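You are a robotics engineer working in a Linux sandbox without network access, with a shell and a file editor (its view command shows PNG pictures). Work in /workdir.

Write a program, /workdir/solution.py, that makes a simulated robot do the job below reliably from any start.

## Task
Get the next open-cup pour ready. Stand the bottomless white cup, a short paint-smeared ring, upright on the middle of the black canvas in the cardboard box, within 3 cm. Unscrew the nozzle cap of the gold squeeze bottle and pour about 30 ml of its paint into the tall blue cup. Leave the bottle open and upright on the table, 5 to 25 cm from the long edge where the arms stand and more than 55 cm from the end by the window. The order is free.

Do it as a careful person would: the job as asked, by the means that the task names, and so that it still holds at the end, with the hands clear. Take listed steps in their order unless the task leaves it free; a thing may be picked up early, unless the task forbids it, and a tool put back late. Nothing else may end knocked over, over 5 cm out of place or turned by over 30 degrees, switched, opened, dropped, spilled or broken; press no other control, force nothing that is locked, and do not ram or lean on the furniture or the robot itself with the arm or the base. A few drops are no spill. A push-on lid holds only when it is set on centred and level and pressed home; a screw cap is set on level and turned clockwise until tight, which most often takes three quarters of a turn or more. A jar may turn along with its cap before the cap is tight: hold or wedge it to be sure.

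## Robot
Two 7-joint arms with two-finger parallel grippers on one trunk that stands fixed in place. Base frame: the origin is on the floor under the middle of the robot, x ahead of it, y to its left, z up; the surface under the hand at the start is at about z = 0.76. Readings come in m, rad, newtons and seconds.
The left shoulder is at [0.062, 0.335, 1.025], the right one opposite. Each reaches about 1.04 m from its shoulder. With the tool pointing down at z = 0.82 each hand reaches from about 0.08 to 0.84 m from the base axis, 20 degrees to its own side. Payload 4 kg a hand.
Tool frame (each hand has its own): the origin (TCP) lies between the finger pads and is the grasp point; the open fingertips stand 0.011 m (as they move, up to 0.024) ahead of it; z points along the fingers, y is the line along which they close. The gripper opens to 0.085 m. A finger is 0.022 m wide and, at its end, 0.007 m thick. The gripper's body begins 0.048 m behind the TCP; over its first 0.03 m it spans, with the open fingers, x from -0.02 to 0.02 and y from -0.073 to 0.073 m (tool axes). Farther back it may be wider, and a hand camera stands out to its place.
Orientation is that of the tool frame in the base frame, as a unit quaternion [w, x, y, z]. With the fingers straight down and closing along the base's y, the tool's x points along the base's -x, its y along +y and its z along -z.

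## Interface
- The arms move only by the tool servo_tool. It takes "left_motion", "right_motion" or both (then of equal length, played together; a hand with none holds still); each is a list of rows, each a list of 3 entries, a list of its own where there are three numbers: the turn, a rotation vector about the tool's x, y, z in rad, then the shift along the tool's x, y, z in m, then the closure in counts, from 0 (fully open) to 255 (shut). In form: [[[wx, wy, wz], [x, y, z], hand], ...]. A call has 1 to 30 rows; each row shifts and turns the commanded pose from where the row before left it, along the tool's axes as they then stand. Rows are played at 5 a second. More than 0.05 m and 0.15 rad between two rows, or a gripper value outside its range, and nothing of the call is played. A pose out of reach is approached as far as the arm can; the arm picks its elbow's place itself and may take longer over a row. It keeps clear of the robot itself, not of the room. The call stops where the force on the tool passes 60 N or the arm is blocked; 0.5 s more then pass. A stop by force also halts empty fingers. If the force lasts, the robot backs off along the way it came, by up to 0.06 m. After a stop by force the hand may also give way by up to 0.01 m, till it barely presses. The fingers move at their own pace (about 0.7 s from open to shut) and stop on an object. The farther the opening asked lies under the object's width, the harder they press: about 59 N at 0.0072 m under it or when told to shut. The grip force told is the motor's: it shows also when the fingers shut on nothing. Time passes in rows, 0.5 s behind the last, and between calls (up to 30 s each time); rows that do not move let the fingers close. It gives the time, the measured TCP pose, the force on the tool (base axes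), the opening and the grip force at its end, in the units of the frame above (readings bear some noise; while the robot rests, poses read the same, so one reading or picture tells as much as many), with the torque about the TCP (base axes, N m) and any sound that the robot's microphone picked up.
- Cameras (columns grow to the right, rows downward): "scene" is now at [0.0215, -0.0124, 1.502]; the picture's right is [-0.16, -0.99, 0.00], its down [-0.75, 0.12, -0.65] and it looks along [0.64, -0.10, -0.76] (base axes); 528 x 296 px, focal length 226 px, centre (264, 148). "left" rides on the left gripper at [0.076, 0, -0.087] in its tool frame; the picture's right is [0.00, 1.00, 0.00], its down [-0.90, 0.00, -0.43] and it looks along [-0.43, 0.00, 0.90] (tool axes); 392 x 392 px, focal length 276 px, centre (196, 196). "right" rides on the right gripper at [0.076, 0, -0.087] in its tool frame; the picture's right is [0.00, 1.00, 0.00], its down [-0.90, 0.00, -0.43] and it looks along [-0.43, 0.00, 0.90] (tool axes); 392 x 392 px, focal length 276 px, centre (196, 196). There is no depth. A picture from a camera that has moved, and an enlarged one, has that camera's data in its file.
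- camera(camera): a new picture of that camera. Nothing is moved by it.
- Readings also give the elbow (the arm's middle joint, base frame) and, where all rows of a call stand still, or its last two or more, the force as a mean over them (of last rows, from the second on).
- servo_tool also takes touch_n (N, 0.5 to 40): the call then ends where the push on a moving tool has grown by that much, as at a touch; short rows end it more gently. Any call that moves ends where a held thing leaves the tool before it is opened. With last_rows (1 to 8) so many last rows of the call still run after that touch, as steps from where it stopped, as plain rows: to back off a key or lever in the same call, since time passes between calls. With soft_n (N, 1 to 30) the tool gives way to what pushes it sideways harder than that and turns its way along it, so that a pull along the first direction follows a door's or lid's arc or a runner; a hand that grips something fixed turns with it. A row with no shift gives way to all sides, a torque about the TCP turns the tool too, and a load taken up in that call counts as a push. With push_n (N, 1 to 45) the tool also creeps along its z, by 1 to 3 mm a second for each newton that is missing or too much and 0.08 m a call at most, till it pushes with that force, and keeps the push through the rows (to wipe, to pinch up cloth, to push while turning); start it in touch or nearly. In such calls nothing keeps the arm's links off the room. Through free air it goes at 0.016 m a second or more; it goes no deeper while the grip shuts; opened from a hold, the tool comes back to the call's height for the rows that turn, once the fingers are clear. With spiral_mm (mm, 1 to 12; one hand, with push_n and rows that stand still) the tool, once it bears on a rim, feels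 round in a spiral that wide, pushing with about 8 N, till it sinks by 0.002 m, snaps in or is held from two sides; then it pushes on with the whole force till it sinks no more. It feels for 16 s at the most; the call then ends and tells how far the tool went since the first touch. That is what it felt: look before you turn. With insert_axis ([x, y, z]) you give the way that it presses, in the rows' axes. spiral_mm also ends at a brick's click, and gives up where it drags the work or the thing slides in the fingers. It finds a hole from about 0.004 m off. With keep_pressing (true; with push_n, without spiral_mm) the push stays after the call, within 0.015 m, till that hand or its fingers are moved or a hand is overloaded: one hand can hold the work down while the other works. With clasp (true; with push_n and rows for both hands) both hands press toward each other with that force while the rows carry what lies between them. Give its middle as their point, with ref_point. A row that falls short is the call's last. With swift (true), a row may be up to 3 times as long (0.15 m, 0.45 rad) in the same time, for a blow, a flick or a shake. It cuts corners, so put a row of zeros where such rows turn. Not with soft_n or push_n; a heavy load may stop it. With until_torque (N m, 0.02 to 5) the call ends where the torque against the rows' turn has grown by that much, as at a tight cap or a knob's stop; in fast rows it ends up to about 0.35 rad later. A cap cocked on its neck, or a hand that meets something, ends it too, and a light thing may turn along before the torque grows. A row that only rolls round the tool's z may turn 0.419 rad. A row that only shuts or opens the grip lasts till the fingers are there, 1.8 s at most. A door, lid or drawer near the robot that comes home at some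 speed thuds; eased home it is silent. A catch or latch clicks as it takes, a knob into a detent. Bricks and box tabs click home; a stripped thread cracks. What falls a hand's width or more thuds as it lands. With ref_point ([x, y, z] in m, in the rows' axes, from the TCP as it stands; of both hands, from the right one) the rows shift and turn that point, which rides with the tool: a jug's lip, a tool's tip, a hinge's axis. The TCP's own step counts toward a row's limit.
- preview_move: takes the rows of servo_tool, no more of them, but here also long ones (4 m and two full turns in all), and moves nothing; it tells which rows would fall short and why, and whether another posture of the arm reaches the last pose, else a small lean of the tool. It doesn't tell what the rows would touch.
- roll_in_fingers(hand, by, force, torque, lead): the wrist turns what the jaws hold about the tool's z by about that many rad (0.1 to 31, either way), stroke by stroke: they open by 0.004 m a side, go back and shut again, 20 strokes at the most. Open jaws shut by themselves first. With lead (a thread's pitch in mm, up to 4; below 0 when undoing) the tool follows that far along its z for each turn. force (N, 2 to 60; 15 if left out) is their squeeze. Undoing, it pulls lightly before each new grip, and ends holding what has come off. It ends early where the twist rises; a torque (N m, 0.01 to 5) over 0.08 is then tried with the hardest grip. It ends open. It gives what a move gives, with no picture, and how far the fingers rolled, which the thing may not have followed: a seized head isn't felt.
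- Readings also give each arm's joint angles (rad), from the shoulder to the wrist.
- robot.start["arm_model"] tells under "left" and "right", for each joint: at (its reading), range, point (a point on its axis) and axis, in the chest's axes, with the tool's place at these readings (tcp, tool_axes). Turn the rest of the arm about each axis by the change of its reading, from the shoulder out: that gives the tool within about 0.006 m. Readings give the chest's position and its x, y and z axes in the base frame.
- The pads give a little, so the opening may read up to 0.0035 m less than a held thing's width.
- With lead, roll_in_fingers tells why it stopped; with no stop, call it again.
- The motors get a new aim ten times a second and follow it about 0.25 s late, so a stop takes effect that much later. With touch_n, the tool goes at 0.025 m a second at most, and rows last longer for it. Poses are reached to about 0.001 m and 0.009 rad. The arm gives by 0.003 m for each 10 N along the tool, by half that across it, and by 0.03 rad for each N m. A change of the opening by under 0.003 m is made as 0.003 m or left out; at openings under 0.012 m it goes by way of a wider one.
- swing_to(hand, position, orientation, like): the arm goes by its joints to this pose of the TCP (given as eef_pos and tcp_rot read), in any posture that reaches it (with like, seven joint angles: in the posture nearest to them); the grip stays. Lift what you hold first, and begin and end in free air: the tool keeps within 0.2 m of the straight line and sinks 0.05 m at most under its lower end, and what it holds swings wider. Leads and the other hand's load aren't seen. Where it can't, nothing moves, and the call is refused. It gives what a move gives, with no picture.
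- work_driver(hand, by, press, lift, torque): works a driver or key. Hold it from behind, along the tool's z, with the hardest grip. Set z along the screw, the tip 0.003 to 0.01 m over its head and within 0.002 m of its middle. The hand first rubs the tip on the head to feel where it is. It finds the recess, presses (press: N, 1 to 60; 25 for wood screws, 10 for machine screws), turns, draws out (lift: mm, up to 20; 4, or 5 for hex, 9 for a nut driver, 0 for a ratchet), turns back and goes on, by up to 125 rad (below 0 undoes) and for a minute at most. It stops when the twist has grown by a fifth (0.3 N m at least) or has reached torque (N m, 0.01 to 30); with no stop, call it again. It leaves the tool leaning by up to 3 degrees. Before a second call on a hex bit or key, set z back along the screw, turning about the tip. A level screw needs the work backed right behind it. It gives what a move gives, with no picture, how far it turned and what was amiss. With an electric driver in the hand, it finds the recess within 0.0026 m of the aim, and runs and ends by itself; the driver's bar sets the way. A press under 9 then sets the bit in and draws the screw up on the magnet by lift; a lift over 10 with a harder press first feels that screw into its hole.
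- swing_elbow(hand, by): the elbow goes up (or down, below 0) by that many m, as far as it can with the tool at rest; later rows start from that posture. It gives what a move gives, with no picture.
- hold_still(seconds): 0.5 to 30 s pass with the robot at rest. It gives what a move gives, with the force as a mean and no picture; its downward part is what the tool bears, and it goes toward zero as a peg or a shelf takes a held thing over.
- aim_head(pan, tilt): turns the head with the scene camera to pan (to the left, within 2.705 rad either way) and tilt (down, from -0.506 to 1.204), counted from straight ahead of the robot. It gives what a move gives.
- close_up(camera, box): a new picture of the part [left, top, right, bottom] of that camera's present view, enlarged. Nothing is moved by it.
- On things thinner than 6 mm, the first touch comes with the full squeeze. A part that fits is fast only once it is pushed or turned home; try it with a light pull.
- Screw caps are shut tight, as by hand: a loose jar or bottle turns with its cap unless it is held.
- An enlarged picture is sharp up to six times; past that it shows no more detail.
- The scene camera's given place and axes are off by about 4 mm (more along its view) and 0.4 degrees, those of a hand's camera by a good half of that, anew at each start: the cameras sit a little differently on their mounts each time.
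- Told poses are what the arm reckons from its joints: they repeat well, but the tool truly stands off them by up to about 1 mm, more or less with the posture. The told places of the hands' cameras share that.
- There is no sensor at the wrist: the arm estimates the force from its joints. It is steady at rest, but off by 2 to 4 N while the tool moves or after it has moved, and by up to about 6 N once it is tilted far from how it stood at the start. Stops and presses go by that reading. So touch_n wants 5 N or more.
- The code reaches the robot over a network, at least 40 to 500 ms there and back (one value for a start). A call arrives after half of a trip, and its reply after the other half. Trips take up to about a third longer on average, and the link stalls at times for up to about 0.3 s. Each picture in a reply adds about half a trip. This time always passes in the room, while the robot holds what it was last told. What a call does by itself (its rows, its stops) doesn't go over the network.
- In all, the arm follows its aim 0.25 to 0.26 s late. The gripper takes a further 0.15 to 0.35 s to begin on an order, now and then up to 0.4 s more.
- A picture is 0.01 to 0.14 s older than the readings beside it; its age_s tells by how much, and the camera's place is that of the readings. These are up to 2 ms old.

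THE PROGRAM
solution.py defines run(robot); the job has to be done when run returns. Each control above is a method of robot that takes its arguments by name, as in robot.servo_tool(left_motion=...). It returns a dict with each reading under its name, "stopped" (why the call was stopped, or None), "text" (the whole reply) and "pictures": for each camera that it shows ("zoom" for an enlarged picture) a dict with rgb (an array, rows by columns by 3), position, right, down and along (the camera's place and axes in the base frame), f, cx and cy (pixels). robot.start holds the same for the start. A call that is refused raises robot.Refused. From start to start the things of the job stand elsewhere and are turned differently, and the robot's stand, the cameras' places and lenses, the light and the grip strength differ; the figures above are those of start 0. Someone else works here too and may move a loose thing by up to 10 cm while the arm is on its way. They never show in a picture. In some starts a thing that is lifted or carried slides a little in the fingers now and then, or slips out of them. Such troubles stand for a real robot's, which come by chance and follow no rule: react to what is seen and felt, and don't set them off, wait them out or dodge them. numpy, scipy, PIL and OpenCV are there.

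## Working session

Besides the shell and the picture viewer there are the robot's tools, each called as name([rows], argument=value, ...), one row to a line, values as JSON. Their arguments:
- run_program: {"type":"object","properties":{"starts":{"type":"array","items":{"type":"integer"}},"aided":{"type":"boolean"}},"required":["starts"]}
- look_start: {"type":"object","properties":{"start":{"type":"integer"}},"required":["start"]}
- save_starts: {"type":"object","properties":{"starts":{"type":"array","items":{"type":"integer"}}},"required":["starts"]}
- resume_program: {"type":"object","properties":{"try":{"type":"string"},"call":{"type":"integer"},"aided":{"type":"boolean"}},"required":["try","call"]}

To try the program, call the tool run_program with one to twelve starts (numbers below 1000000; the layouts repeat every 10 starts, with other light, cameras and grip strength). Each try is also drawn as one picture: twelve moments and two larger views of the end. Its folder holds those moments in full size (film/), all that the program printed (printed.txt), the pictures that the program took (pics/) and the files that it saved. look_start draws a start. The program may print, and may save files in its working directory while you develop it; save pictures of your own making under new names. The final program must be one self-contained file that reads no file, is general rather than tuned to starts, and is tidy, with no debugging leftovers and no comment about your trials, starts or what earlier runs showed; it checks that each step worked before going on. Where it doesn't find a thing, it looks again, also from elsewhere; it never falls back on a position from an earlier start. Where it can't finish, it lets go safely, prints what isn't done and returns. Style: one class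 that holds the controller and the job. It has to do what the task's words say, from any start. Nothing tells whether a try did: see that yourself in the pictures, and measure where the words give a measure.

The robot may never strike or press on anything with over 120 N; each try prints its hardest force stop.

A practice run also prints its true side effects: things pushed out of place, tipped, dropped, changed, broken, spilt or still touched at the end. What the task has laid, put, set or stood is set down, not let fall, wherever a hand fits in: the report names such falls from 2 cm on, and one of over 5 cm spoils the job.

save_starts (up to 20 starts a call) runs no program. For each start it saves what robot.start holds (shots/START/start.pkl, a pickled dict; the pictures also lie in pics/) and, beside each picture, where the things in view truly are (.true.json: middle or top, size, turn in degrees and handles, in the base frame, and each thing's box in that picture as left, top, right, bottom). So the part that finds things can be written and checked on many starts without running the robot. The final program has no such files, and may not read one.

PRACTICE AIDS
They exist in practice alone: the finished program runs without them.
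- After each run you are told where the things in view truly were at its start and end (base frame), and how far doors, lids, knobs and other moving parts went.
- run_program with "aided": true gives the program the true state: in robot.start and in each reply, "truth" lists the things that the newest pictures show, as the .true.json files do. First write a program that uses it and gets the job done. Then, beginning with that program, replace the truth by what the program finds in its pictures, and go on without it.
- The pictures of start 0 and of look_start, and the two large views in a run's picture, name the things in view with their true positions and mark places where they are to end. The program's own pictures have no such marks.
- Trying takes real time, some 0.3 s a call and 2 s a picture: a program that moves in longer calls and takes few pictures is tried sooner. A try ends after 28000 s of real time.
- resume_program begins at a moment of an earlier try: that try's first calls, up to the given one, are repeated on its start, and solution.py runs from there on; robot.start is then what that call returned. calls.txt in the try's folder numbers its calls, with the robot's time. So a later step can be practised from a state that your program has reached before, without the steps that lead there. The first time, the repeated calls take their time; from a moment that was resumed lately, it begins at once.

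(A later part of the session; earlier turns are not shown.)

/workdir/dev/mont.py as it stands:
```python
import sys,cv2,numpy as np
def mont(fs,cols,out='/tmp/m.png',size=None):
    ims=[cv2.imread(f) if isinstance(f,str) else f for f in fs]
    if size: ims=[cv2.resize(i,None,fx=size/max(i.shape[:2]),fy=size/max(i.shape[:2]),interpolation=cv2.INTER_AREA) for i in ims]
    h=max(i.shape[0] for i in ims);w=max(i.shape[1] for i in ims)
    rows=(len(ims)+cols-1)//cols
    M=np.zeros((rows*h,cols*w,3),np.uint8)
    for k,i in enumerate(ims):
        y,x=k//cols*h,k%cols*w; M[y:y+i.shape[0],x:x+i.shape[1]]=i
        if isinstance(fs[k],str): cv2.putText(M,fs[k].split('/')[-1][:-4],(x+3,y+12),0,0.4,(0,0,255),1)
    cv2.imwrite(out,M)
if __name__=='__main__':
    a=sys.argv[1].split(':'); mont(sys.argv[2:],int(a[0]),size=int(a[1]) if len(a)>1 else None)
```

```bash
cd /workdir/dev; ./final.sh; cp main.py main_v10.py
```

```text
unread attrs set()
1157 lines
```

run_program(starts=[300,301,302,303,304,305,306,307,308,309,315,311])

```text
start 300: the program ran to its end; ended at 249 s after 157 calls; force stops 0; side effects: none; picture: runs/039_start300/film.png
truly, at the start (base frame, m): bottomless plastic cup middle [0.386, 0.329, 0.779], turned -85.0 degrees; wet black canvas middle [0.918, 0.047, 0.827], turned -48.0 degrees; gold paint bottle middle [0.437, -0.163, 0.839], turned 24.0 degrees; blue rinsing cup middle [0.44, 0.029, 0.815], turned -139.0 degrees; table front edge top [0.405, -0.15, 0.76], turned -90.0 degrees; gold paint bottle nozzle cap middle [0.437, -0.163, 0.928], turned 24.0 degrees; black paint bottle nozzle cap middle [0.7, -0.502, 0.978], turned -105.0 degrees
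truly, at the end (base frame, m): bottomless plastic cup middle [0.915, 0.05, 0.868], turned -45.0 degrees; wet black canvas middle [0.917, 0.046, 0.827], turned -48.0 degrees; gold paint bottle middle [0.425, -0.09, 0.839], turned 44.0 degrees; blue rinsing cup middle [0.44, 0.029, 0.815], turned -139.0 degrees; table front edge top [0.405, -0.15, 0.76], turned -90.0 degrees; black paint bottle nozzle cap middle [0.7, -0.502, 0.978], turned -105.0 degrees; black paint bottle middle [0.7, -0.502, 0.864], turned -105.0 degrees; white mixing cup middle [0.65, -0.61, 0.808], turned -90.0 degrees
truly, parts that move: paint spinner turns from 0 (shut) to 360 (open) degrees: -0 at the start, -0.6 to -0 on the way, -0.5 at the end
The blue cup holds about 30 ml.
The job is done.

start 301: the program ran to its end; ended at 301 s after 175 calls; force stops 0; side effects: none; picture: runs/039_start301/film.png
truly, at the start (base frame, m): bottomless plastic cup middle [0.442, 0.029, 0.779], turned 128.0 degrees; wet black canvas middle [0.917, -0.053, 0.827], turned -48.0 degrees; gold paint bottle middle [0.447, -0.452, 0.839], turned 21.0 degrees; blue rinsing cup middle [0.371, -0.135, 0.815], turned 165.0 degrees; table front edge top [0.405, -0.25, 0.76], turned -90.0 degrees; gold paint bottle nozzle cap middle [0.447, -0.452, 0.928], turned 21.0 degrees
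truly, at the end (base frame, m): bottomless plastic cup middle [0.916, -0.051, 0.868], turned 170.0 degrees; wet black canvas middle [0.917, -0.053, 0.827], turned -48.0 degrees; gold paint bottle middle [0.395, -0.213, 0.839], turned 44.0 degrees; blue rinsing cup middle [0.436, -0.107, 0.815], turned 168.0 degrees; table front edge top [0.405, -0.25, 0.76], turned -90.0 degrees; black paint bottle nozzle cap middle [0.7, -0.609, 0.978], turned -105.0 degrees; black paint bottle middle [0.7, -0.609, 0.864], turned -105.0 degrees
truly, parts that move: paint spinner turns from 0 (shut) to 360 (open) degrees: -0 at the start, -0.3 to -0 on the way, -0.3 at the end
The blue cup holds about 33 ml.
The job is done.

start 302: the program ran to its end; ended at 246 s after 163 calls; force stops 0; side effects: none; picture: runs/039_start302/film.png
truly, at the start (base frame, m): bottomless plastic cup middle [0.467, 0.422, 0.779], turned -177.0 degrees; wet black canvas middle [0.917, -0.003, 0.827], turned -48.0 degrees; gold paint bottle middle [0.458, -0.101, 0.839], turned 74.0 degrees; blue rinsing cup middle [0.322, 0.12, 0.815], turned -85.0 degrees; table front edge top [0.405, -0.2, 0.76], turned -90.0 degrees; gold paint bottle nozzle cap middle [0.458, -0.101, 0.928], turned 74.0 degrees; black paint bottle nozzle cap middle [0.7, -0.457, 0.978], turned -105.0 degrees
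truly, at the end (base frame, m): bottomless plastic cup middle [0.917, 0.001, 0.868], turned -161.0 degrees; wet black canvas middle [0.918, -0.003, 0.827], turned -48.0 degrees; gold paint bottle middle [0.459, 0.093, 0.839], turned 84.0 degrees; blue rinsing cup middle [0.322, 0.12, 0.815], turned -85.0 degrees; table front edge top [0.405, -0.2, 0.76], turned -90.0 degrees; black paint bottle nozzle cap middle [0.7, -0.457, 0.978], turned -105.0 degrees; black paint bottle middle [0.7, -0.457, 0.864], turned -105.0 degrees; gold paint bottle nozzle cap middle [0.431, 0.24, 0.783], turned 16.0 degrees
truly, parts that move: paint spinner turns from 0 (shut) to 360 (open) degrees: -0 at the start, -0 to -0 on the way, -0 at the end
The blue cup holds about 29 ml.
The job is done.

start 303: the program ran to its end; ended at 237 s after 156 calls; force stops 0; side effects: none; picture: runs/039_start303/film.png
truly, at the start (base frame, m): bottomless plastic cup middle [0.384, 0.336, 0.779], turned 76.0 degrees; wet black canvas middle [0.918, 0.047, 0.827], turned -48.0 degrees; gold paint bottle middle [0.362, -0.232, 0.839], turned 98.0 degrees; blue rinsing cup middle [0.388, 0.067, 0.815], turned 172.0 degrees; table front edge top [0.405, -0.15, 0.76], turned -90.0 degrees; gold paint bottle nozzle cap middle [0.362, -0.232, 0.928], turned 98.0 degrees; black paint bottle nozzle cap middle [0.661, -0.45, 0.978], turned -105.0 degrees
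truly, at the end (base frame, m): bottomless plastic cup middle [0.917, 0.046, 0.868], turned 112.0 degrees; wet black canvas middle [0.917, 0.046, 0.827], turned -49.0 degrees; gold paint bottle middle [0.423, -0.21, 0.839], turned 107.0 degrees; blue rinsing cup middle [0.388, 0.067, 0.815], turned 172.0 degrees; table front edge top [0.405, -0.15, 0.76], turned -90.0 degrees; black paint bottle nozzle cap middle [0.661, -0.45, 0.978], turned -105.0 degrees; black paint bottle middle [0.661, -0.45, 0.864], turned -105.0 degrees; white mixing cup middle [0.65, -0.61, 0.808], turned -90.0 degrees
truly, parts that move: paint spinner turns from 0 (shut) to 360 (open) degrees: -0 at the start, -1.4 to -0 on the way, -1.4 at the end
The blue cup holds about 29 ml.
The job is done.

start 304: the program ran to its end; ended at 286 s after 194 calls; force stops 0; side effects: none; picture: runs/039_start304/film.png
truly, at the start (base frame, m): bottomless plastic cup middle [0.554, 0.163, 0.779], turned -152.0 degrees; wet black canvas middle [0.967, -0.003, 0.827], turned -48.0 degrees; gold paint bottle middle [0.404, -0.318, 0.839], turned -131.0 degrees; blue rinsing cup middle [0.38, -0.013, 0.815], turned -179.0 degrees; table front edge top [0.455, -0.2, 0.76], turned -90.0 degrees; gold paint bottle nozzle cap middle [0.404, -0.318, 0.928], turned -131.0 degrees
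truly, at the end (base frame, m): bottomless plastic cup middle [0.972, -0.002, 0.868], turned -175.0 degrees; wet black canvas middle [0.967, -0.004, 0.827], turned -48.0 degrees; gold paint bottle middle [0.503, -0.062, 0.839], turned -147.0 degrees; blue rinsing cup middle [0.38, -0.013, 0.815], turned -179.0 degrees; table front edge top [0.455, -0.2, 0.76], turned -90.0 degrees; black paint bottle nozzle cap middle [0.75, -0.448, 0.978], turned -105.0 degrees; black paint bottle middle [0.75, -0.448, 0.864], turned -105.0 degrees
truly, parts that move: paint spinner turns from 0 (shut) to 360 (open) degrees: -0 at the start, -0.7 to -0 on the way, -0.7 at the end
The bottle slid in the fingers and is gripped anew.
The bottle slid in the fingers and is gripped anew.
The blue cup holds about 29 ml.
The job is done.

start 305: the program ran to its end; ended at 310 s after 183 calls; force stops 0; side effects: none; picture: runs/039_start305/film.png
truly, at the start (base frame, m): bottomless plastic cup middle [0.288, 0.269, 0.779], turned -170.0 degrees; wet black canvas middle [0.867, -0.053, 0.827], turned -48.0 degrees; gold paint bottle middle [0.413, -0.493, 0.839], turned 146.0 degrees; blue rinsing cup middle [0.359, -0.11, 0.815], turned -48.0 degrees; table front edge top [0.355, -0.25, 0.76], turned -90.0 degrees; gold paint bottle nozzle cap middle [0.413, -0.493, 0.928], turned 146.0 degrees; cardboard splash box middle [0.847, -0.025, 0.871], turned -90.0 degrees; paint spinner middle [0.85, -0.05, 0.795], turned to -0.0 degrees (shut 0.0, open 360.0); black paint bottle nozzle cap middle [0.692, -0.55, 0.978], turned -105.0 degrees
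truly, at the end (base frame, m): bottomless plastic cup middle [0.869, -0.048, 0.868], turned -135.0 degrees; wet black canvas middle [0.867, -0.054, 0.827], turned -49.0 degrees; gold paint bottle middle [0.315, -0.211, 0.839], turned 168.0 degrees; blue rinsing cup middle [0.359, -0.11, 0.815], turned -48.0 degrees; table front edge top [0.355, -0.25, 0.76], turned -90.0 degrees; black paint bottle nozzle cap middle [0.692, -0.55, 0.978], turned -105.0 degrees; black paint bottle middle [0.692, -0.55, 0.864], turned -105.0 degrees
truly, parts that move: paint spinner turns from 0 (shut) to 360 (open) degrees: -0 at the start, -1.5 to -0 on the way, -1.5 at the end
place_ring: the ring is no longer where it was
The blue cup holds about 29 ml.
The job is done.

start 306: the program ran to its end; ended at 315 s after 154 calls; force stops 0; side effects: none; picture: runs/039_start306/film.png
truly, at the start (base frame, m): bottomless plastic cup middle [0.449, 0.114, 0.779], turned -105.0 degrees; wet black canvas middle [0.868, 0.047, 0.827], turned -48.0 degrees; gold paint bottle middle [0.341, -0.166, 0.839], turned 20.0 degrees; blue rinsing cup middle [0.261, 0.194, 0.815], turned 112.0 degrees; table front edge top [0.355, -0.15, 0.76], turned -90.0 degrees; gold paint bottle nozzle cap middle [0.341, -0.166, 0.928], turned 20.0 degrees; black paint bottle nozzle cap middle [0.65, -0.494, 0.978], turned -105.0 degrees
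truly, at the end (base frame, m): bottomless plastic cup middle [0.869, 0.049, 0.868], turned -137.0 degrees; wet black canvas middle [0.867, 0.047, 0.827], turned -48.0 degrees; gold paint bottle middle [0.376, -0.127, 0.839], turned 15.0 degrees; blue rinsing cup middle [0.261, 0.194, 0.815], turned 112.0 degrees; table front edge top [0.355, -0.15, 0.76], turned -90.0 degrees; black paint bottle nozzle cap middle [0.65, -0.494, 0.978], turned -105.0 degrees; black paint bottle middle [0.65, -0.494, 0.864], turned -105.0 degrees; white mixing cup middle [0.6, -0.61, 0.808], turned -90.0 degrees
truly, parts that move: paint spinner turns from 0 (shut) to 360 (open) degrees: -0 at the start, -0.5 to -0 on the way, -0.5 at the end
The blue cup holds about 31 ml.
The job is done.

start 307: the program ran to its end; ended at 299 s after 139 calls; force stops 0; side effects: none; picture: runs/039_start307/film.png
truly, at the start (base frame, m): bottomless plastic cup middle [0.311, 0.228, 0.779], turned 114.0 degrees; wet black canvas middle [0.918, 0.047, 0.827], turned -48.0 degrees; gold paint bottle middle [0.503, 0.001, 0.839], turned 133.0 degrees; blue rinsing cup middle [0.33, 0.336, 0.815], turned 85.0 degrees; table front edge top [0.405, -0.15, 0.76], turned -90.0 degrees; gold paint bottle nozzle cap middle [0.503, 0.001, 0.928], turned 133.0 degrees; black paint bottle nozzle cap middle [0.7, -0.36, 0.978], turned -105.0 degrees; black paint bottle middle [0.7, -0.36, 0.864], turned -105.0 degrees
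truly, at the end (base frame, m): bottomless plastic cup middle [0.91, 0.048, 0.868], turned 38.0 degrees; wet black canvas middle [0.918, 0.047, 0.827], turned -48.0 degrees; gold paint bottle middle [0.425, 0.03, 0.839], turned 164.0 degrees; blue rinsing cup middle [0.33, 0.336, 0.815], turned 85.0 degrees; table front edge top [0.405, -0.15, 0.76], turned -90.0 degrees; black paint bottle nozzle cap middle [0.7, -0.36, 0.978], turned -105.0 degrees; black paint bottle middle [0.7, -0.36, 0.864], turned -105.0 degrees; white mixing cup middle [0.65, -0.61, 0.808], turned -90.0 degrees
truly, parts that move: paint spinner turns from 0 (shut) to 360 (open) degrees: -0 at the start, -0.4 to -0 on the way, -0.4 at the end
The blue cup holds about 29 ml.
The job is done.

start 308: the program ran to its end; ended at 308 s after 182 calls; force stops 0; side effects: none; picture: runs/039_start308/film.png
truly, at the start (base frame, m): bottomless plastic cup middle [0.406, 0.308, 0.779], turned 42.0 degrees; wet black canvas middle [0.867, -0.003, 0.827], turned -48.0 degrees; gold paint bottle middle [0.356, -0.217, 0.839], turned 89.0 degrees; blue rinsing cup middle [0.315, -0.016, 0.815], turned 110.0 degrees; table front edge top [0.355, -0.2, 0.76], turned -90.0 degrees; gold paint bottle nozzle cap middle [0.356, -0.217, 0.928], turned 89.0 degrees; black paint bottle nozzle cap middle [0.65, -0.531, 0.978], turned -105.0 degrees
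truly, at the end (base frame, m): bottomless plastic cup middle [0.869, -0.005, 0.868], turned -9.0 degrees; wet black canvas middle [0.867, -0.004, 0.827], turned -48.0 degrees; gold paint bottle middle [0.377, -0.119, 0.839], turned 104.0 degrees; blue rinsing cup middle [0.315, -0.016, 0.815], turned 110.0 degrees; table front edge top [0.355, -0.2, 0.76], turned -90.0 degrees; black paint bottle nozzle cap middle [0.65, -0.531, 0.978], turned -105.0 degrees; black paint bottle middle [0.65, -0.531, 0.864], turned -105.0 degrees; white mixing cup middle [0.6, -0.66, 0.808], turned -90.0 degrees
truly, parts that move: paint spinner turns from 0 (shut) to 360 (open) degrees: -0 at the start, -0.6 to -0 on the way, -0.6 at the end
place_ring: the ring is no longer where it was
The blue cup holds about 29 ml.
The job is done.

start 309: the program ran to its end; ended at 307 s after 179 calls; force stops 0; side effects: none; picture: runs/039_start309/film.png
truly, at the start (base frame, m): bottomless plastic cup middle [0.463, 0.165, 0.779], turned 156.0 degrees; wet black canvas middle [0.868, 0.047, 0.827], turned -48.0 degrees; gold paint bottle middle [0.33, -0.369, 0.839], turned 70.0 degrees; blue rinsing cup middle [0.456, -0.128, 0.815], turned -1.0 degrees; table front edge top [0.355, -0.15, 0.76], turned -90.0 degrees; gold paint bottle nozzle cap middle [0.33, -0.369, 0.928], turned 70.0 degrees; black paint bottle nozzle cap middle [0.562, -0.45, 0.978], turned -105.0 degrees; black paint bottle middle [0.562, -0.45, 0.864], turned -105.0 degrees; cardboard splash box middle [0.847, 0.075, 0.871], turned -90.0 degrees; paint spinner middle [0.85, 0.05, 0.795], turned to -0.0 degrees (shut 0.0, open 360.0)
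truly, at the end (base frame, m): bottomless plastic cup middle [0.868, 0.049, 0.868], turned 129.0 degrees; wet black canvas middle [0.868, 0.047, 0.827], turned -48.0 degrees; gold paint bottle middle [0.314, -0.151, 0.839], turned 79.0 degrees; blue rinsing cup middle [0.456, -0.128, 0.815], turned -1.0 degrees; table front edge top [0.355, -0.15, 0.76], turned -90.0 degrees; black paint bottle nozzle cap middle [0.562, -0.45, 0.978], turned -105.0 degrees; black paint bottle middle [0.562, -0.45, 0.864], turned -105.0 degrees; white mixing cup middle [0.6, -0.61, 0.808], turned -90.0 degrees; turquoise paint bottle nozzle cap middle [0.802, -0.51, 0.928], turned -102.0 degrees
truly, parts that move: paint spinner turns from 0 (shut) to 360 (open) degrees: -0 at the start, -0.1 to 0.1 on the way, -0.1 at the end
The blue cup holds about 29 ml.
The job is done.

start 315: the program ran to its end; ended at 301 s after 169 calls; force stops 0; side effects: none; picture: runs/039_start315/film.png
truly, at the start (base frame, m): bottomless plastic cup middle [0.288, 0.269, 0.779], turned -170.0 degrees; wet black canvas middle [0.867, -0.053, 0.827], turned -48.0 degrees; gold paint bottle middle [0.413, -0.493, 0.839], turned 146.0 degrees; blue rinsing cup middle [0.359, -0.11, 0.815], turned -48.0 degrees; table front edge top [0.355, -0.25, 0.76], turned -90.0 degrees; gold paint bottle nozzle cap middle [0.413, -0.493, 0.928], turned 146.0 degrees; black paint bottle nozzle cap middle [0.692, -0.55, 0.978], turned -105.0 degrees
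truly, at the end (base frame, m): bottomless plastic cup middle [0.868, -0.053, 0.868], turned -108.0 degrees; wet black canvas middle [0.868, -0.053, 0.827], turned -47.0 degrees; gold paint bottle middle [0.315, -0.212, 0.839], turned 170.0 degrees; blue rinsing cup middle [0.359, -0.11, 0.815], turned -48.0 degrees; table front edge top [0.355, -0.25, 0.76], turned -90.0 degrees; black paint bottle nozzle cap middle [0.692, -0.55, 0.978], turned -105.0 degrees; black paint bottle middle [0.692, -0.55, 0.864], turned -105.0 degrees
truly, parts that move: paint spinner turns from 0 (shut) to 360 (open) degrees: -0 at the start, -0 to 0.4 on the way, 0.4 at the end
The blue cup holds about 29 ml.
The job is done.

start 311: the program ran to its end; ended at 287 s after 181 calls; force stops 0; side effects: none; picture: runs/039_start311/film.png
truly, at the start (base frame, m): bottomless plastic cup middle [0.442, 0.029, 0.779], turned 128.0 degrees; wet black canvas middle [0.918, -0.053, 0.827], turned -48.0 degrees; gold paint bottle middle [0.447, -0.452, 0.839], turned 21.0 degrees; blue rinsing cup middle [0.371, -0.135, 0.815], turned 165.0 degrees; table front edge top [0.405, -0.25, 0.76], turned -90.0 degrees; gold paint bottle nozzle cap middle [0.447, -0.452, 0.928], turned 21.0 degrees; black paint bottle nozzle cap middle [0.7, -0.609, 0.978], turned -105.0 degrees
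truly, at the end (base frame, m): bottomless plastic cup middle [0.916, -0.053, 0.868], turned 170.0 degrees; wet black canvas middle [0.917, -0.053, 0.827], turned -48.0 degrees; gold paint bottle middle [0.421, -0.237, 0.839], turned 44.0 degrees; blue rinsing cup middle [0.371, -0.135, 0.815], turned 165.0 degrees; table front edge top [0.405, -0.25, 0.76], turned -90.0 degrees; black paint bottle nozzle cap middle [0.7, -0.609, 0.978], turned -105.0 degrees; black paint bottle middle [0.7, -0.609, 0.864], turned -105.0 degrees
truly, parts that move: paint spinner turns from 0 (shut) to 360 (open) degrees: -0 at the start, -0.6 to -0 on the way, -0.6 at the end
The blue cup holds about 30 ml.
The job is done.
```

```bash
cd /workdir/dev; cp ../solution.py solution_v10_ok.py; cat t14.py; python t14.py ../runs/039_start301 2>&1 | tail -30
```

```text
# replay the gauge on a plain run's zoom pictures
import sys,glob,json,re,cv2
from main import *
np.set_printoptions(precision=2,suppress=True,linewidth=200)
class R: start=None
def load(f):
    p={k:(np.array(v) if isinstance(v,list) else v) for k,v in json.load(open(f[:-4]+'.json')).items()}
    p['rgb']=cv2.imread(f)[:,:,::-1].copy(); return p
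class J(PourSetup):
    def zoom(s,*a): return s.pic
last=[]
for d in sys.argv[1:]:
    fs=[f for f in sorted(glob.glob(d+'/pics/*_zoom.png')) if load(f)['position'][2]<1.3]
    j=J(R); out=[]
    p=load(fs[0]); 
    # cup: WATCH[0] from the camera, along its view
    lf=[f for f in sorted(glob.glob(d+'/pics/*_left.png')) if f<fs[0]][-1]; q=load(lf)
    h=q['along'][:2]/np.linalg.norm(q['along'][:2]); g=q['position'][:2]+WATCH[0]*h
    xy=j.spot(q,'cup',j.near(g,0.05))
    j.pic=p; disc,t=j.look_into_cup(xy); j.empty=np.r_[disc,np.median(t)]
    print(d,'empty',j.empty*[1000,1000,1],j.last_share)
    for f in fs[1:]:
        j.pic=load(f)
        try:
            disc,t=j.look_into_cup(xy); v=j.gauge(xy); out.append('%.1f'%v)
        except RuntimeError as e: out.append('X')
    print('  ',' '.join(out)); print('   last',(disc-j.empty[:2])*1000,j.last_share)
    last+= [fs[0],fs[-1]]
from mont import mont
mont(last,min(len(last),10) if len(last)>4 else 4,size=392 if len(last)<=4 else 190)
../runs/039_start301 empty [761.62  29.42   0.25] (array([-0.07, -0.85]), 1.0, array([761.62,  29.42,   0.07]), 1.0)
   0.0 0.0 0.0 0.0 0.0 0.0 0.0 0.0 0.0 0.0 0.0 0.0 0.0 0.0 4.0 7.8 13.1 16.0 16.0 16.0 16.0 16.0 16.0 19.2 23.9 27.6 27.7 28.6 33.0
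   last [12.53  1.87] (array([-0.03, -0.81]), 0.85, array([774.14,  31.3 ,  -0.14]), 1.0)
```

View /workdir/runs/039_start301/film.png

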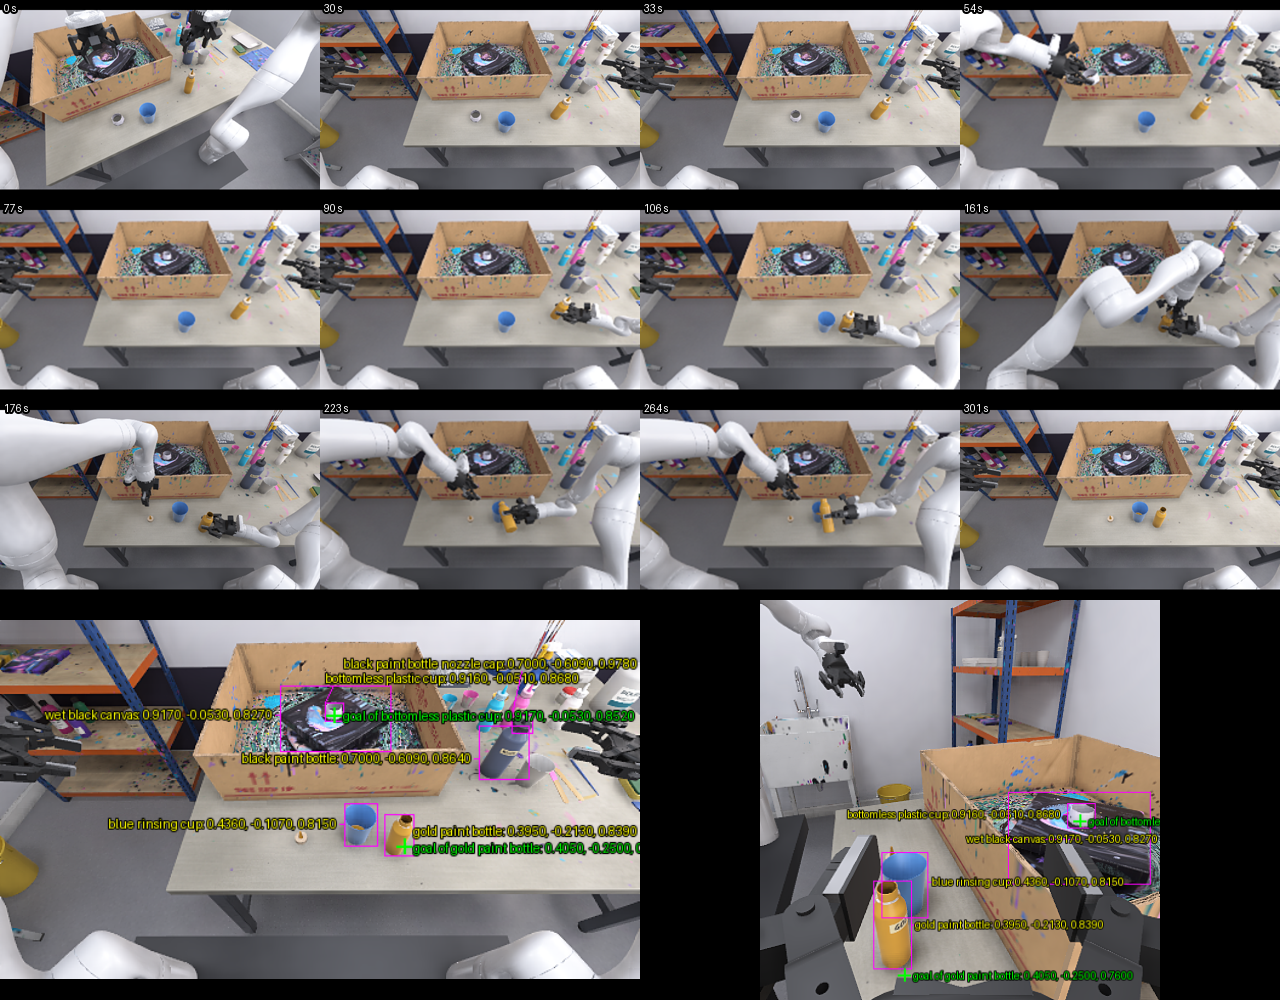

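run_program(starts=[320,321,322,323,324,325,326,327,328,329,335,339])

```text
start 320: the program ran to its end; ended at 265 s after 172 calls; force stops 0; side effects: none; picture: runs/040_start320/film.png
truly, at the start (base frame, m): bottomless plastic cup middle [0.386, 0.329, 0.779], turned -85.0 degrees; wet black canvas middle [0.918, 0.047, 0.827], turned -48.0 degrees; gold paint bottle middle [0.437, -0.163, 0.839], turned 25.0 degrees; blue rinsing cup middle [0.44, 0.029, 0.815], turned -139.0 degrees; table front edge top [0.405, -0.15, 0.76], turned -90.0 degrees; gold paint bottle nozzle cap middle [0.437, -0.163, 0.928], turned 25.0 degrees
truly, at the end (base frame, m): bottomless plastic cup middle [0.917, 0.047, 0.868], turned -47.0 degrees; wet black canvas middle [0.918, 0.047, 0.827], turned -46.0 degrees; gold paint bottle middle [0.425, -0.094, 0.839], turned 34.0 degrees; blue rinsing cup middle [0.44, 0.029, 0.815], turned -139.0 degrees; table front edge top [0.405, -0.15, 0.76], turned -90.0 degrees; black paint bottle nozzle cap middle [0.7, -0.502, 0.978], turned -105.0 degrees; black paint bottle middle [0.7, -0.502, 0.864], turned -105.0 degrees; white mixing cup middle [0.65, -0.61, 0.808], turned -90.0 degrees
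truly, parts that move: paint spinner turns from 0 (shut) to 360 (open) degrees: -0 at the start, -0 to 1.7 on the way, 1.7 at the end
place_ring: the ring is no longer where it was
The blue cup holds about 30 ml.
The job is done.

start 321: the program ran to its end; ended at 319 s after 176 calls; force stops 0; side effects: none; picture: runs/040_start321/film.png
truly, at the start (base frame, m): bottomless plastic cup middle [0.442, 0.029, 0.779], turned 128.0 degrees; wet black canvas middle [0.918, -0.053, 0.827], turned -48.0 degrees; gold paint bottle middle [0.447, -0.452, 0.839], turned 21.0 degrees; blue rinsing cup middle [0.371, -0.135, 0.815], turned 165.0 degrees; table front edge top [0.405, -0.25, 0.76], turned -90.0 degrees; gold paint bottle nozzle cap middle [0.447, -0.452, 0.928], turned 21.0 degrees; black paint bottle nozzle cap middle [0.7, -0.609, 0.978], turned -105.0 degrees; black paint bottle middle [0.7, -0.609, 0.864], turned -105.0 degrees
truly, at the end (base frame, m): bottomless plastic cup middle [0.922, -0.056, 0.868], turned 167.0 degrees; wet black canvas middle [0.918, -0.053, 0.827], turned -48.0 degrees; gold paint bottle middle [0.426, -0.301, 0.839], turned 45.0 degrees; blue rinsing cup middle [0.448, -0.178, 0.815], turned 169.0 degrees; table front edge top [0.405, -0.25, 0.76], turned -90.0 degrees; black paint bottle nozzle cap middle [0.7, -0.609, 0.978], turned -105.0 degrees; black paint bottle middle [0.7, -0.609, 0.864], turned -105.0 degrees
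truly, parts that move: paint spinner turns from 0 (shut) to 360 (open) degrees: -0 at the start, -0.1 to -0 on the way, -0.1 at the end
The blue cup holds about 30 ml.
The job is done.

start 322: the program ran to its end; ended at 234 s after 169 calls; force stops 0; side effects: none; picture: runs/040_start322/film.png
truly, at the start (base frame, m): bottomless plastic cup middle [0.467, 0.422, 0.779], turned -177.0 degrees; wet black canvas middle [0.917, -0.003, 0.827], turned -48.0 degrees; gold paint bottle middle [0.458, -0.101, 0.839], turned 74.0 degrees; blue rinsing cup middle [0.322, 0.12, 0.815], turned -85.0 degrees; table front edge top [0.405, -0.2, 0.76], turned -90.0 degrees; gold paint bottle nozzle cap middle [0.458, -0.101, 0.928], turned 74.0 degrees
truly, at the end (base frame, m): bottomless plastic cup middle [0.918, 0.002, 0.868], turned -169.0 degrees; wet black canvas middle [0.918, -0.003, 0.827], turned -48.0 degrees; gold paint bottle middle [0.426, -0.086, 0.839], turned 82.0 degrees; blue rinsing cup middle [0.322, 0.12, 0.815], turned -85.0 degrees; table front edge top [0.405, -0.2, 0.76], turned -90.0 degrees; black paint bottle nozzle cap middle [0.7, -0.457, 0.978], turned -105.0 degrees; black paint bottle middle [0.7, -0.457, 0.864], turned -105.0 degrees
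truly, parts that move: paint spinner turns from 0 (shut) to 360 (open) degrees: -0 at the start, -0.2 to 0.1 on the way, 0.1 at the end
place_ring: the ring is no longer where it was
The blue cup holds about 29 ml.
The job is done.

start 323: the program ran to its end; ended at 298 s after 167 calls; force stops 0; side effects: none; picture: runs/040_start323/film.png
truly, at the start (base frame, m): bottomless plastic cup middle [0.384, 0.336, 0.779], turned 76.0 degrees; wet black canvas middle [0.918, 0.047, 0.827], turned -48.0 degrees; gold paint bottle middle [0.362, -0.232, 0.839], turned 98.0 degrees; blue rinsing cup middle [0.388, 0.067, 0.815], turned 172.0 degrees; table front edge top [0.405, -0.15, 0.76], turned -90.0 degrees; gold paint bottle nozzle cap middle [0.362, -0.232, 0.928], turned 98.0 degrees; black paint bottle middle [0.661, -0.45, 0.864], turned -105.0 degrees
truly, at the end (base frame, m): bottomless plastic cup middle [0.915, 0.048, 0.868], turned 105.0 degrees; wet black canvas middle [0.918, 0.047, 0.827], turned -48.0 degrees; gold paint bottle middle [0.422, -0.212, 0.839], turned 105.0 degrees; blue rinsing cup middle [0.388, 0.067, 0.815], turned 172.0 degrees; table front edge top [0.405, -0.15, 0.76], turned -90.0 degrees; black paint bottle nozzle cap middle [0.661, -0.45, 0.978], turned -105.0 degrees; black paint bottle middle [0.661, -0.45, 0.864], turned -105.0 degrees; white mixing cup middle [0.65, -0.61, 0.808], turned -90.0 degrees
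truly, parts that move: paint spinner turns from 0 (shut) to 360 (open) degrees: -0 at the start, -0 to 0.1 on the way, -0 at the end
The blue cup holds about 30 ml.
The job is done.

start 324: the program ran to its end; ended at 316 s after 187 calls; force stops 0; side effects: none; picture: runs/040_start324/film.png
truly, at the start (base frame, m): bottomless plastic cup middle [0.554, 0.163, 0.779], turned -152.0 degrees; wet black canvas middle [0.967, -0.003, 0.827], turned -48.0 degrees; gold paint bottle middle [0.404, -0.318, 0.839], turned -131.0 degrees; blue rinsing cup middle [0.38, -0.013, 0.815], turned -179.0 degrees; table front edge top [0.455, -0.2, 0.76], turned -90.0 degrees; gold paint bottle nozzle cap middle [0.404, -0.318, 0.928], turned -131.0 degrees
truly, at the end (base frame, m): bottomless plastic cup middle [0.966, -0.002, 0.868], turned -179.0 degrees; wet black canvas middle [0.967, -0.003, 0.827], turned -48.0 degrees; gold paint bottle middle [0.507, -0.067, 0.839], turned -150.0 degrees; blue rinsing cup middle [0.38, -0.013, 0.815], turned -179.0 degrees; table front edge top [0.455, -0.2, 0.76], turned -90.0 degrees; black paint bottle nozzle cap middle [0.75, -0.448, 0.978], turned -105.0 degrees; black paint bottle middle [0.75, -0.448, 0.864], turned -105.0 degrees
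truly, parts that move: paint spinner turns from 0 (shut) to 360 (open) degrees: -0 at the start, -0.2 to -0 on the way, -0.1 at the end
The bottle slid in the fingers and is gripped anew.
The blue cup holds about 30 ml.
The job is done.

start 325: the program ran to its end; ended at 322 s after 187 calls; force stops 0; side effects: none; picture: runs/040_start325/film.png
truly, at the start (base frame, m): bottomless plastic cup middle [0.288, 0.269, 0.779], turned -170.0 degrees; wet black canvas middle [0.867, -0.053, 0.827], turned -48.0 degrees; gold paint bottle middle [0.413, -0.493, 0.839], turned 146.0 degrees; blue rinsing cup middle [0.359, -0.11, 0.815], turned -48.0 degrees; table front edge top [0.355, -0.25, 0.76], turned -90.0 degrees; gold paint bottle nozzle cap middle [0.413, -0.493, 0.928], turned 146.0 degrees; black paint bottle nozzle cap middle [0.692, -0.55, 0.978], turned -105.0 degrees; black paint bottle middle [0.692, -0.55, 0.864], turned -105.0 degrees; white mixing cup middle [0.6, -0.71, 0.808], turned -90.0 degrees
truly, at the end (base frame, m): bottomless plastic cup middle [0.868, -0.047, 0.868], turned -114.0 degrees; wet black canvas middle [0.868, -0.053, 0.827], turned -47.0 degrees; gold paint bottle middle [0.374, -0.239, 0.839], turned 165.0 degrees; blue rinsing cup middle [0.359, -0.11, 0.815], turned -48.0 degrees; table front edge top [0.355, -0.25, 0.76], turned -90.0 degrees; black paint bottle nozzle cap middle [0.692, -0.55, 0.978], turned -105.0 degrees; black paint bottle middle [0.692, -0.55, 0.864], turned -105.0 degrees
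truly, parts that move: paint spinner turns from 0 (shut) to 360 (open) degrees: -0 at the start, -0 to 0.3 on the way, 0.3 at the end
place_ring: the ring slipped out of the fingers
The blue cup holds about 32 ml.
The job is done.

start 326: the program ran to its end; ended at 296 s after 153 calls; force stops 0; side effects: none; picture: runs/040_start326/film.png
truly, at the start (base frame, m): bottomless plastic cup middle [0.449, 0.114, 0.779], turned -105.0 degrees; wet black canvas middle [0.868, 0.047, 0.827], turned -48.0 degrees; gold paint bottle middle [0.341, -0.166, 0.839], turned 20.0 degrees; blue rinsing cup middle [0.261, 0.194, 0.815], turned 112.0 degrees; table front edge top [0.355, -0.15, 0.76], turned -90.0 degrees; gold paint bottle nozzle cap middle [0.341, -0.166, 0.928], turned 20.0 degrees; black paint bottle nozzle cap middle [0.65, -0.494, 0.978], turned -105.0 degrees
truly, at the end (base frame, m): bottomless plastic cup middle [0.871, 0.049, 0.868], turned -142.0 degrees; wet black canvas middle [0.868, 0.047, 0.827], turned -48.0 degrees; gold paint bottle middle [0.376, -0.121, 0.839], turned 30.0 degrees; blue rinsing cup middle [0.261, 0.194, 0.815], turned 112.0 degrees; table front edge top [0.355, -0.15, 0.76], turned -90.0 degrees; black paint bottle nozzle cap middle [0.65, -0.494, 0.978], turned -105.0 degrees; black paint bottle middle [0.65, -0.494, 0.864], turned -105.0 degrees; white mixing cup middle [0.6, -0.61, 0.808], turned -90.0 degrees
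truly, parts that move: paint spinner turns from 0 (shut) to 360 (open) degrees: -0 at the start, -0.3 to -0 on the way, -0 at the end
The blue cup holds about 29 ml.
The job is done.

start 327: the program ran to its end; ended at 319 s after 166 calls; force stops 0; side effects: none; picture: runs/040_start327/film.png
truly, at the start (base frame, m): bottomless plastic cup middle [0.311, 0.228, 0.779], turned 114.0 degrees; wet black canvas middle [0.918, 0.047, 0.827], turned -48.0 degrees; gold paint bottle middle [0.503, 0.001, 0.839], turned 133.0 degrees; blue rinsing cup middle [0.33, 0.336, 0.815], turned 85.0 degrees; table front edge top [0.405, -0.15, 0.76], turned -90.0 degrees; gold paint bottle nozzle cap middle [0.503, 0.001, 0.928], turned 133.0 degrees; black paint bottle nozzle cap middle [0.7, -0.36, 0.978], turned -105.0 degrees
truly, at the end (base frame, m): bottomless plastic cup middle [0.908, 0.052, 0.868], turned 39.0 degrees; wet black canvas middle [0.918, 0.047, 0.827], turned -48.0 degrees; gold paint bottle middle [0.427, 0.019, 0.839], turned 165.0 degrees; blue rinsing cup middle [0.33, 0.336, 0.815], turned 85.0 degrees; table front edge top [0.405, -0.15, 0.76], turned -90.0 degrees; black paint bottle nozzle cap middle [0.7, -0.36, 0.978], turned -105.0 degrees; black paint bottle middle [0.7, -0.36, 0.864], turned -105.0 degrees; white mixing cup middle [0.65, -0.61, 0.808], turned -90.0 degrees
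truly, parts that move: paint spinner turns from 0 (shut) to 360 (open) degrees: -0 at the start, -0.1 to -0 on the way, -0.1 at the end
The blue cup holds about 29 ml.
The job is done.

start 328: the program ran to its end; ended at 233 s after 159 calls; force stops 0; side effects: none; picture: runs/040_start328/film.png
truly, at the start (base frame, m): bottomless plastic cup middle [0.406, 0.308, 0.779], turned 42.0 degrees; wet black canvas middle [0.868, -0.003, 0.827], turned -48.0 degrees; gold paint bottle middle [0.356, -0.217, 0.839], turned 89.0 degrees; blue rinsing cup middle [0.315, -0.016, 0.815], turned 110.0 degrees; table front edge top [0.355, -0.2, 0.76], turned -90.0 degrees; gold paint bottle nozzle cap middle [0.356, -0.217, 0.928], turned 89.0 degrees; black paint bottle nozzle cap middle [0.65, -0.531, 0.978], turned -105.0 degrees
truly, at the end (base frame, m): bottomless plastic cup middle [0.87, -0.003, 0.868], turned 75.0 degrees; wet black canvas middle [0.867, -0.003, 0.827], turned -48.0 degrees; gold paint bottle middle [0.372, -0.121, 0.839], turned 104.0 degrees; blue rinsing cup middle [0.315, -0.016, 0.815], turned 110.0 degrees; table front edge top [0.355, -0.2, 0.76], turned -90.0 degrees; black paint bottle nozzle cap middle [0.65, -0.531, 0.978], turned -105.0 degrees; black paint bottle middle [0.65, -0.531, 0.864], turned -105.0 degrees; white mixing cup middle [0.6, -0.66, 0.808], turned -90.0 degrees
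truly, parts that move: paint spinner turns from 0 (shut) to 360 (open) degrees: -0 at the start, -0.6 to -0 on the way, -0.6 at the end
The blue cup holds about 30 ml.
The job is done.

start 329: the program ran to its end; ended at 306 s after 176 calls; force stops 0; side effects: none; picture: runs/040_start329/film.png
truly, at the start (base frame, m): bottomless plastic cup middle [0.463, 0.165, 0.779], turned 156.0 degrees; wet black canvas middle [0.868, 0.047, 0.827], turned -48.0 degrees; gold paint bottle middle [0.33, -0.369, 0.839], turned 70.0 degrees; blue rinsing cup middle [0.456, -0.128, 0.815], turned -1.0 degrees; table front edge top [0.355, -0.15, 0.76], turned -90.0 degrees; gold paint bottle nozzle cap middle [0.33, -0.369, 0.928], turned 70.0 degrees; black paint bottle nozzle cap middle [0.562, -0.45, 0.978], turned -105.0 degrees; cardboard splash box middle [0.847, 0.075, 0.871], turned -90.0 degrees; paint spinner middle [0.85, 0.05, 0.795], turned to -0.0 degrees (shut 0.0, open 360.0); black paint bottle middle [0.562, -0.45, 0.864], turned -105.0 degrees
truly, at the end (base frame, m): bottomless plastic cup middle [0.871, 0.047, 0.868], turned 129.0 degrees; wet black canvas middle [0.867, 0.046, 0.827], turned -49.0 degrees; gold paint bottle middle [0.315, -0.148, 0.839], turned 80.0 degrees; blue rinsing cup middle [0.456, -0.128, 0.815], turned -1.0 degrees; table front edge top [0.355, -0.15, 0.76], turned -90.0 degrees; black paint bottle nozzle cap middle [0.562, -0.45, 0.978], turned -105.0 degrees; black paint bottle middle [0.562, -0.45, 0.864], turned -105.0 degrees; white mixing cup middle [0.6, -0.61, 0.808], turned -90.0 degrees; turquoise paint bottle nozzle cap middle [0.802, -0.51, 0.928], turned -102.0 degrees
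truly, parts that move: paint spinner turns from 0 (shut) to 360 (open) degrees: -0 at the start, -1.5 to -0 on the way, -1.5 at the end
The blue cup holds about 29 ml.
The job is done.

start 335: the program ran to its end; ended at 296 s after 170 calls; force stops 0; side effects: none; picture: runs/040_start335/film.png
truly, at the start (base frame, m): bottomless plastic cup middle [0.288, 0.269, 0.779], turned -170.0 degrees; wet black canvas middle [0.867, -0.053, 0.827], turned -48.0 degrees; gold paint bottle middle [0.413, -0.493, 0.839], turned 146.0 degrees; blue rinsing cup middle [0.359, -0.11, 0.815], turned -48.0 degrees; table front edge top [0.355, -0.25, 0.76], turned -90.0 degrees; gold paint bottle nozzle cap middle [0.413, -0.493, 0.928], turned 146.0 degrees; black paint bottle nozzle cap middle [0.692, -0.55, 0.978], turned -105.0 degrees; black paint bottle middle [0.692, -0.55, 0.864], turned -105.0 degrees; white mixing cup middle [0.6, -0.71, 0.808], turned -90.0 degrees
truly, at the end (base frame, m): bottomless plastic cup middle [0.865, -0.053, 0.868], turned -109.0 degrees; wet black canvas middle [0.868, -0.053, 0.827], turned -48.0 degrees; gold paint bottle middle [0.37, -0.235, 0.839], turned 171.0 degrees; blue rinsing cup middle [0.359, -0.11, 0.815], turned -48.0 degrees; table front edge top [0.355, -0.25, 0.76], turned -90.0 degrees; black paint bottle nozzle cap middle [0.692, -0.55, 0.978], turned -105.0 degrees; black paint bottle middle [0.692, -0.55, 0.864], turned -105.0 degrees
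truly, parts that move: paint spinner turns from 0 (shut) to 360 (open) degrees: -0 at the start, -0 to -0 on the way, -0 at the end
The blue cup holds about 30 ml.
The job is done.

start 339: the program ran to its end; ended at 318 s after 170 calls; force stops 0; side effects: none; picture: runs/040_start339/film.png
truly, at the start (base frame, m): bottomless plastic cup middle [0.463, 0.165, 0.779], turned 156.0 degrees; wet black canvas middle [0.868, 0.047, 0.827], turned -48.0 degrees; gold paint bottle middle [0.33, -0.369, 0.839], turned 70.0 degrees; blue rinsing cup middle [0.456, -0.128, 0.815], turned -1.0 degrees; table front edge top [0.355, -0.15, 0.76], turned -90.0 degrees; gold paint bottle nozzle cap middle [0.33, -0.369, 0.928], turned 70.0 degrees; black paint bottle nozzle cap middle [0.562, -0.45, 0.978], turned -105.0 degrees; black paint bottle middle [0.562, -0.45, 0.864], turned -105.0 degrees; white mixing cup middle [0.6, -0.61, 0.808], turned -90.0 degrees
truly, at the end (base frame, m): bottomless plastic cup middle [0.866, 0.042, 0.868], turned 128.0 degrees; wet black canvas middle [0.868, 0.047, 0.827], turned -48.0 degrees; gold paint bottle middle [0.317, -0.15, 0.839], turned 75.0 degrees; blue rinsing cup middle [0.456, -0.128, 0.815], turned -1.0 degrees; table front edge top [0.355, -0.15, 0.76], turned -90.0 degrees; black paint bottle nozzle cap middle [0.562, -0.45, 0.978], turned -105.0 degrees; black paint bottle middle [0.562, -0.45, 0.864], turned -105.0 degrees; white mixing cup middle [0.6, -0.61, 0.808], turned -90.0 degrees; turquoise paint bottle nozzle cap middle [0.802, -0.51, 0.928], turned -102.0 degrees
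truly, parts that move: paint spinner turns from 0 (shut) to 360 (open) degrees: -0 at the start, -0.3 to 0.2 on the way, -0.3 at the end
The blue cup holds about 29 ml.
The job is done.
```

```bash
cd /workdir && cmp solution.py dev/solution_v10_ok.py && echo same && wc -l solution.py && python -c "import ast;ast.parse(open('solution.py').read());print('parses')" && grep -nE "open\(|truth|pickle|imwrite|\.save\(|DEBUG|debug" solution.py; grep -n "^class \|^def \|^import \|^from " solution.py
```

```text
same
1156 solution.py
parses
2:import math
3:from contextlib import suppress
5:import cv2
6:import numpy as np
7:from scipy.ndimage import gaussian_filter1d, map_coordinates, maximum_filter, median_filter
8:from scipy.optimize import least_squares
9:from scipy.spatial.transform import Rotation
52:class PourSetup:
1155:def run(robot):
```

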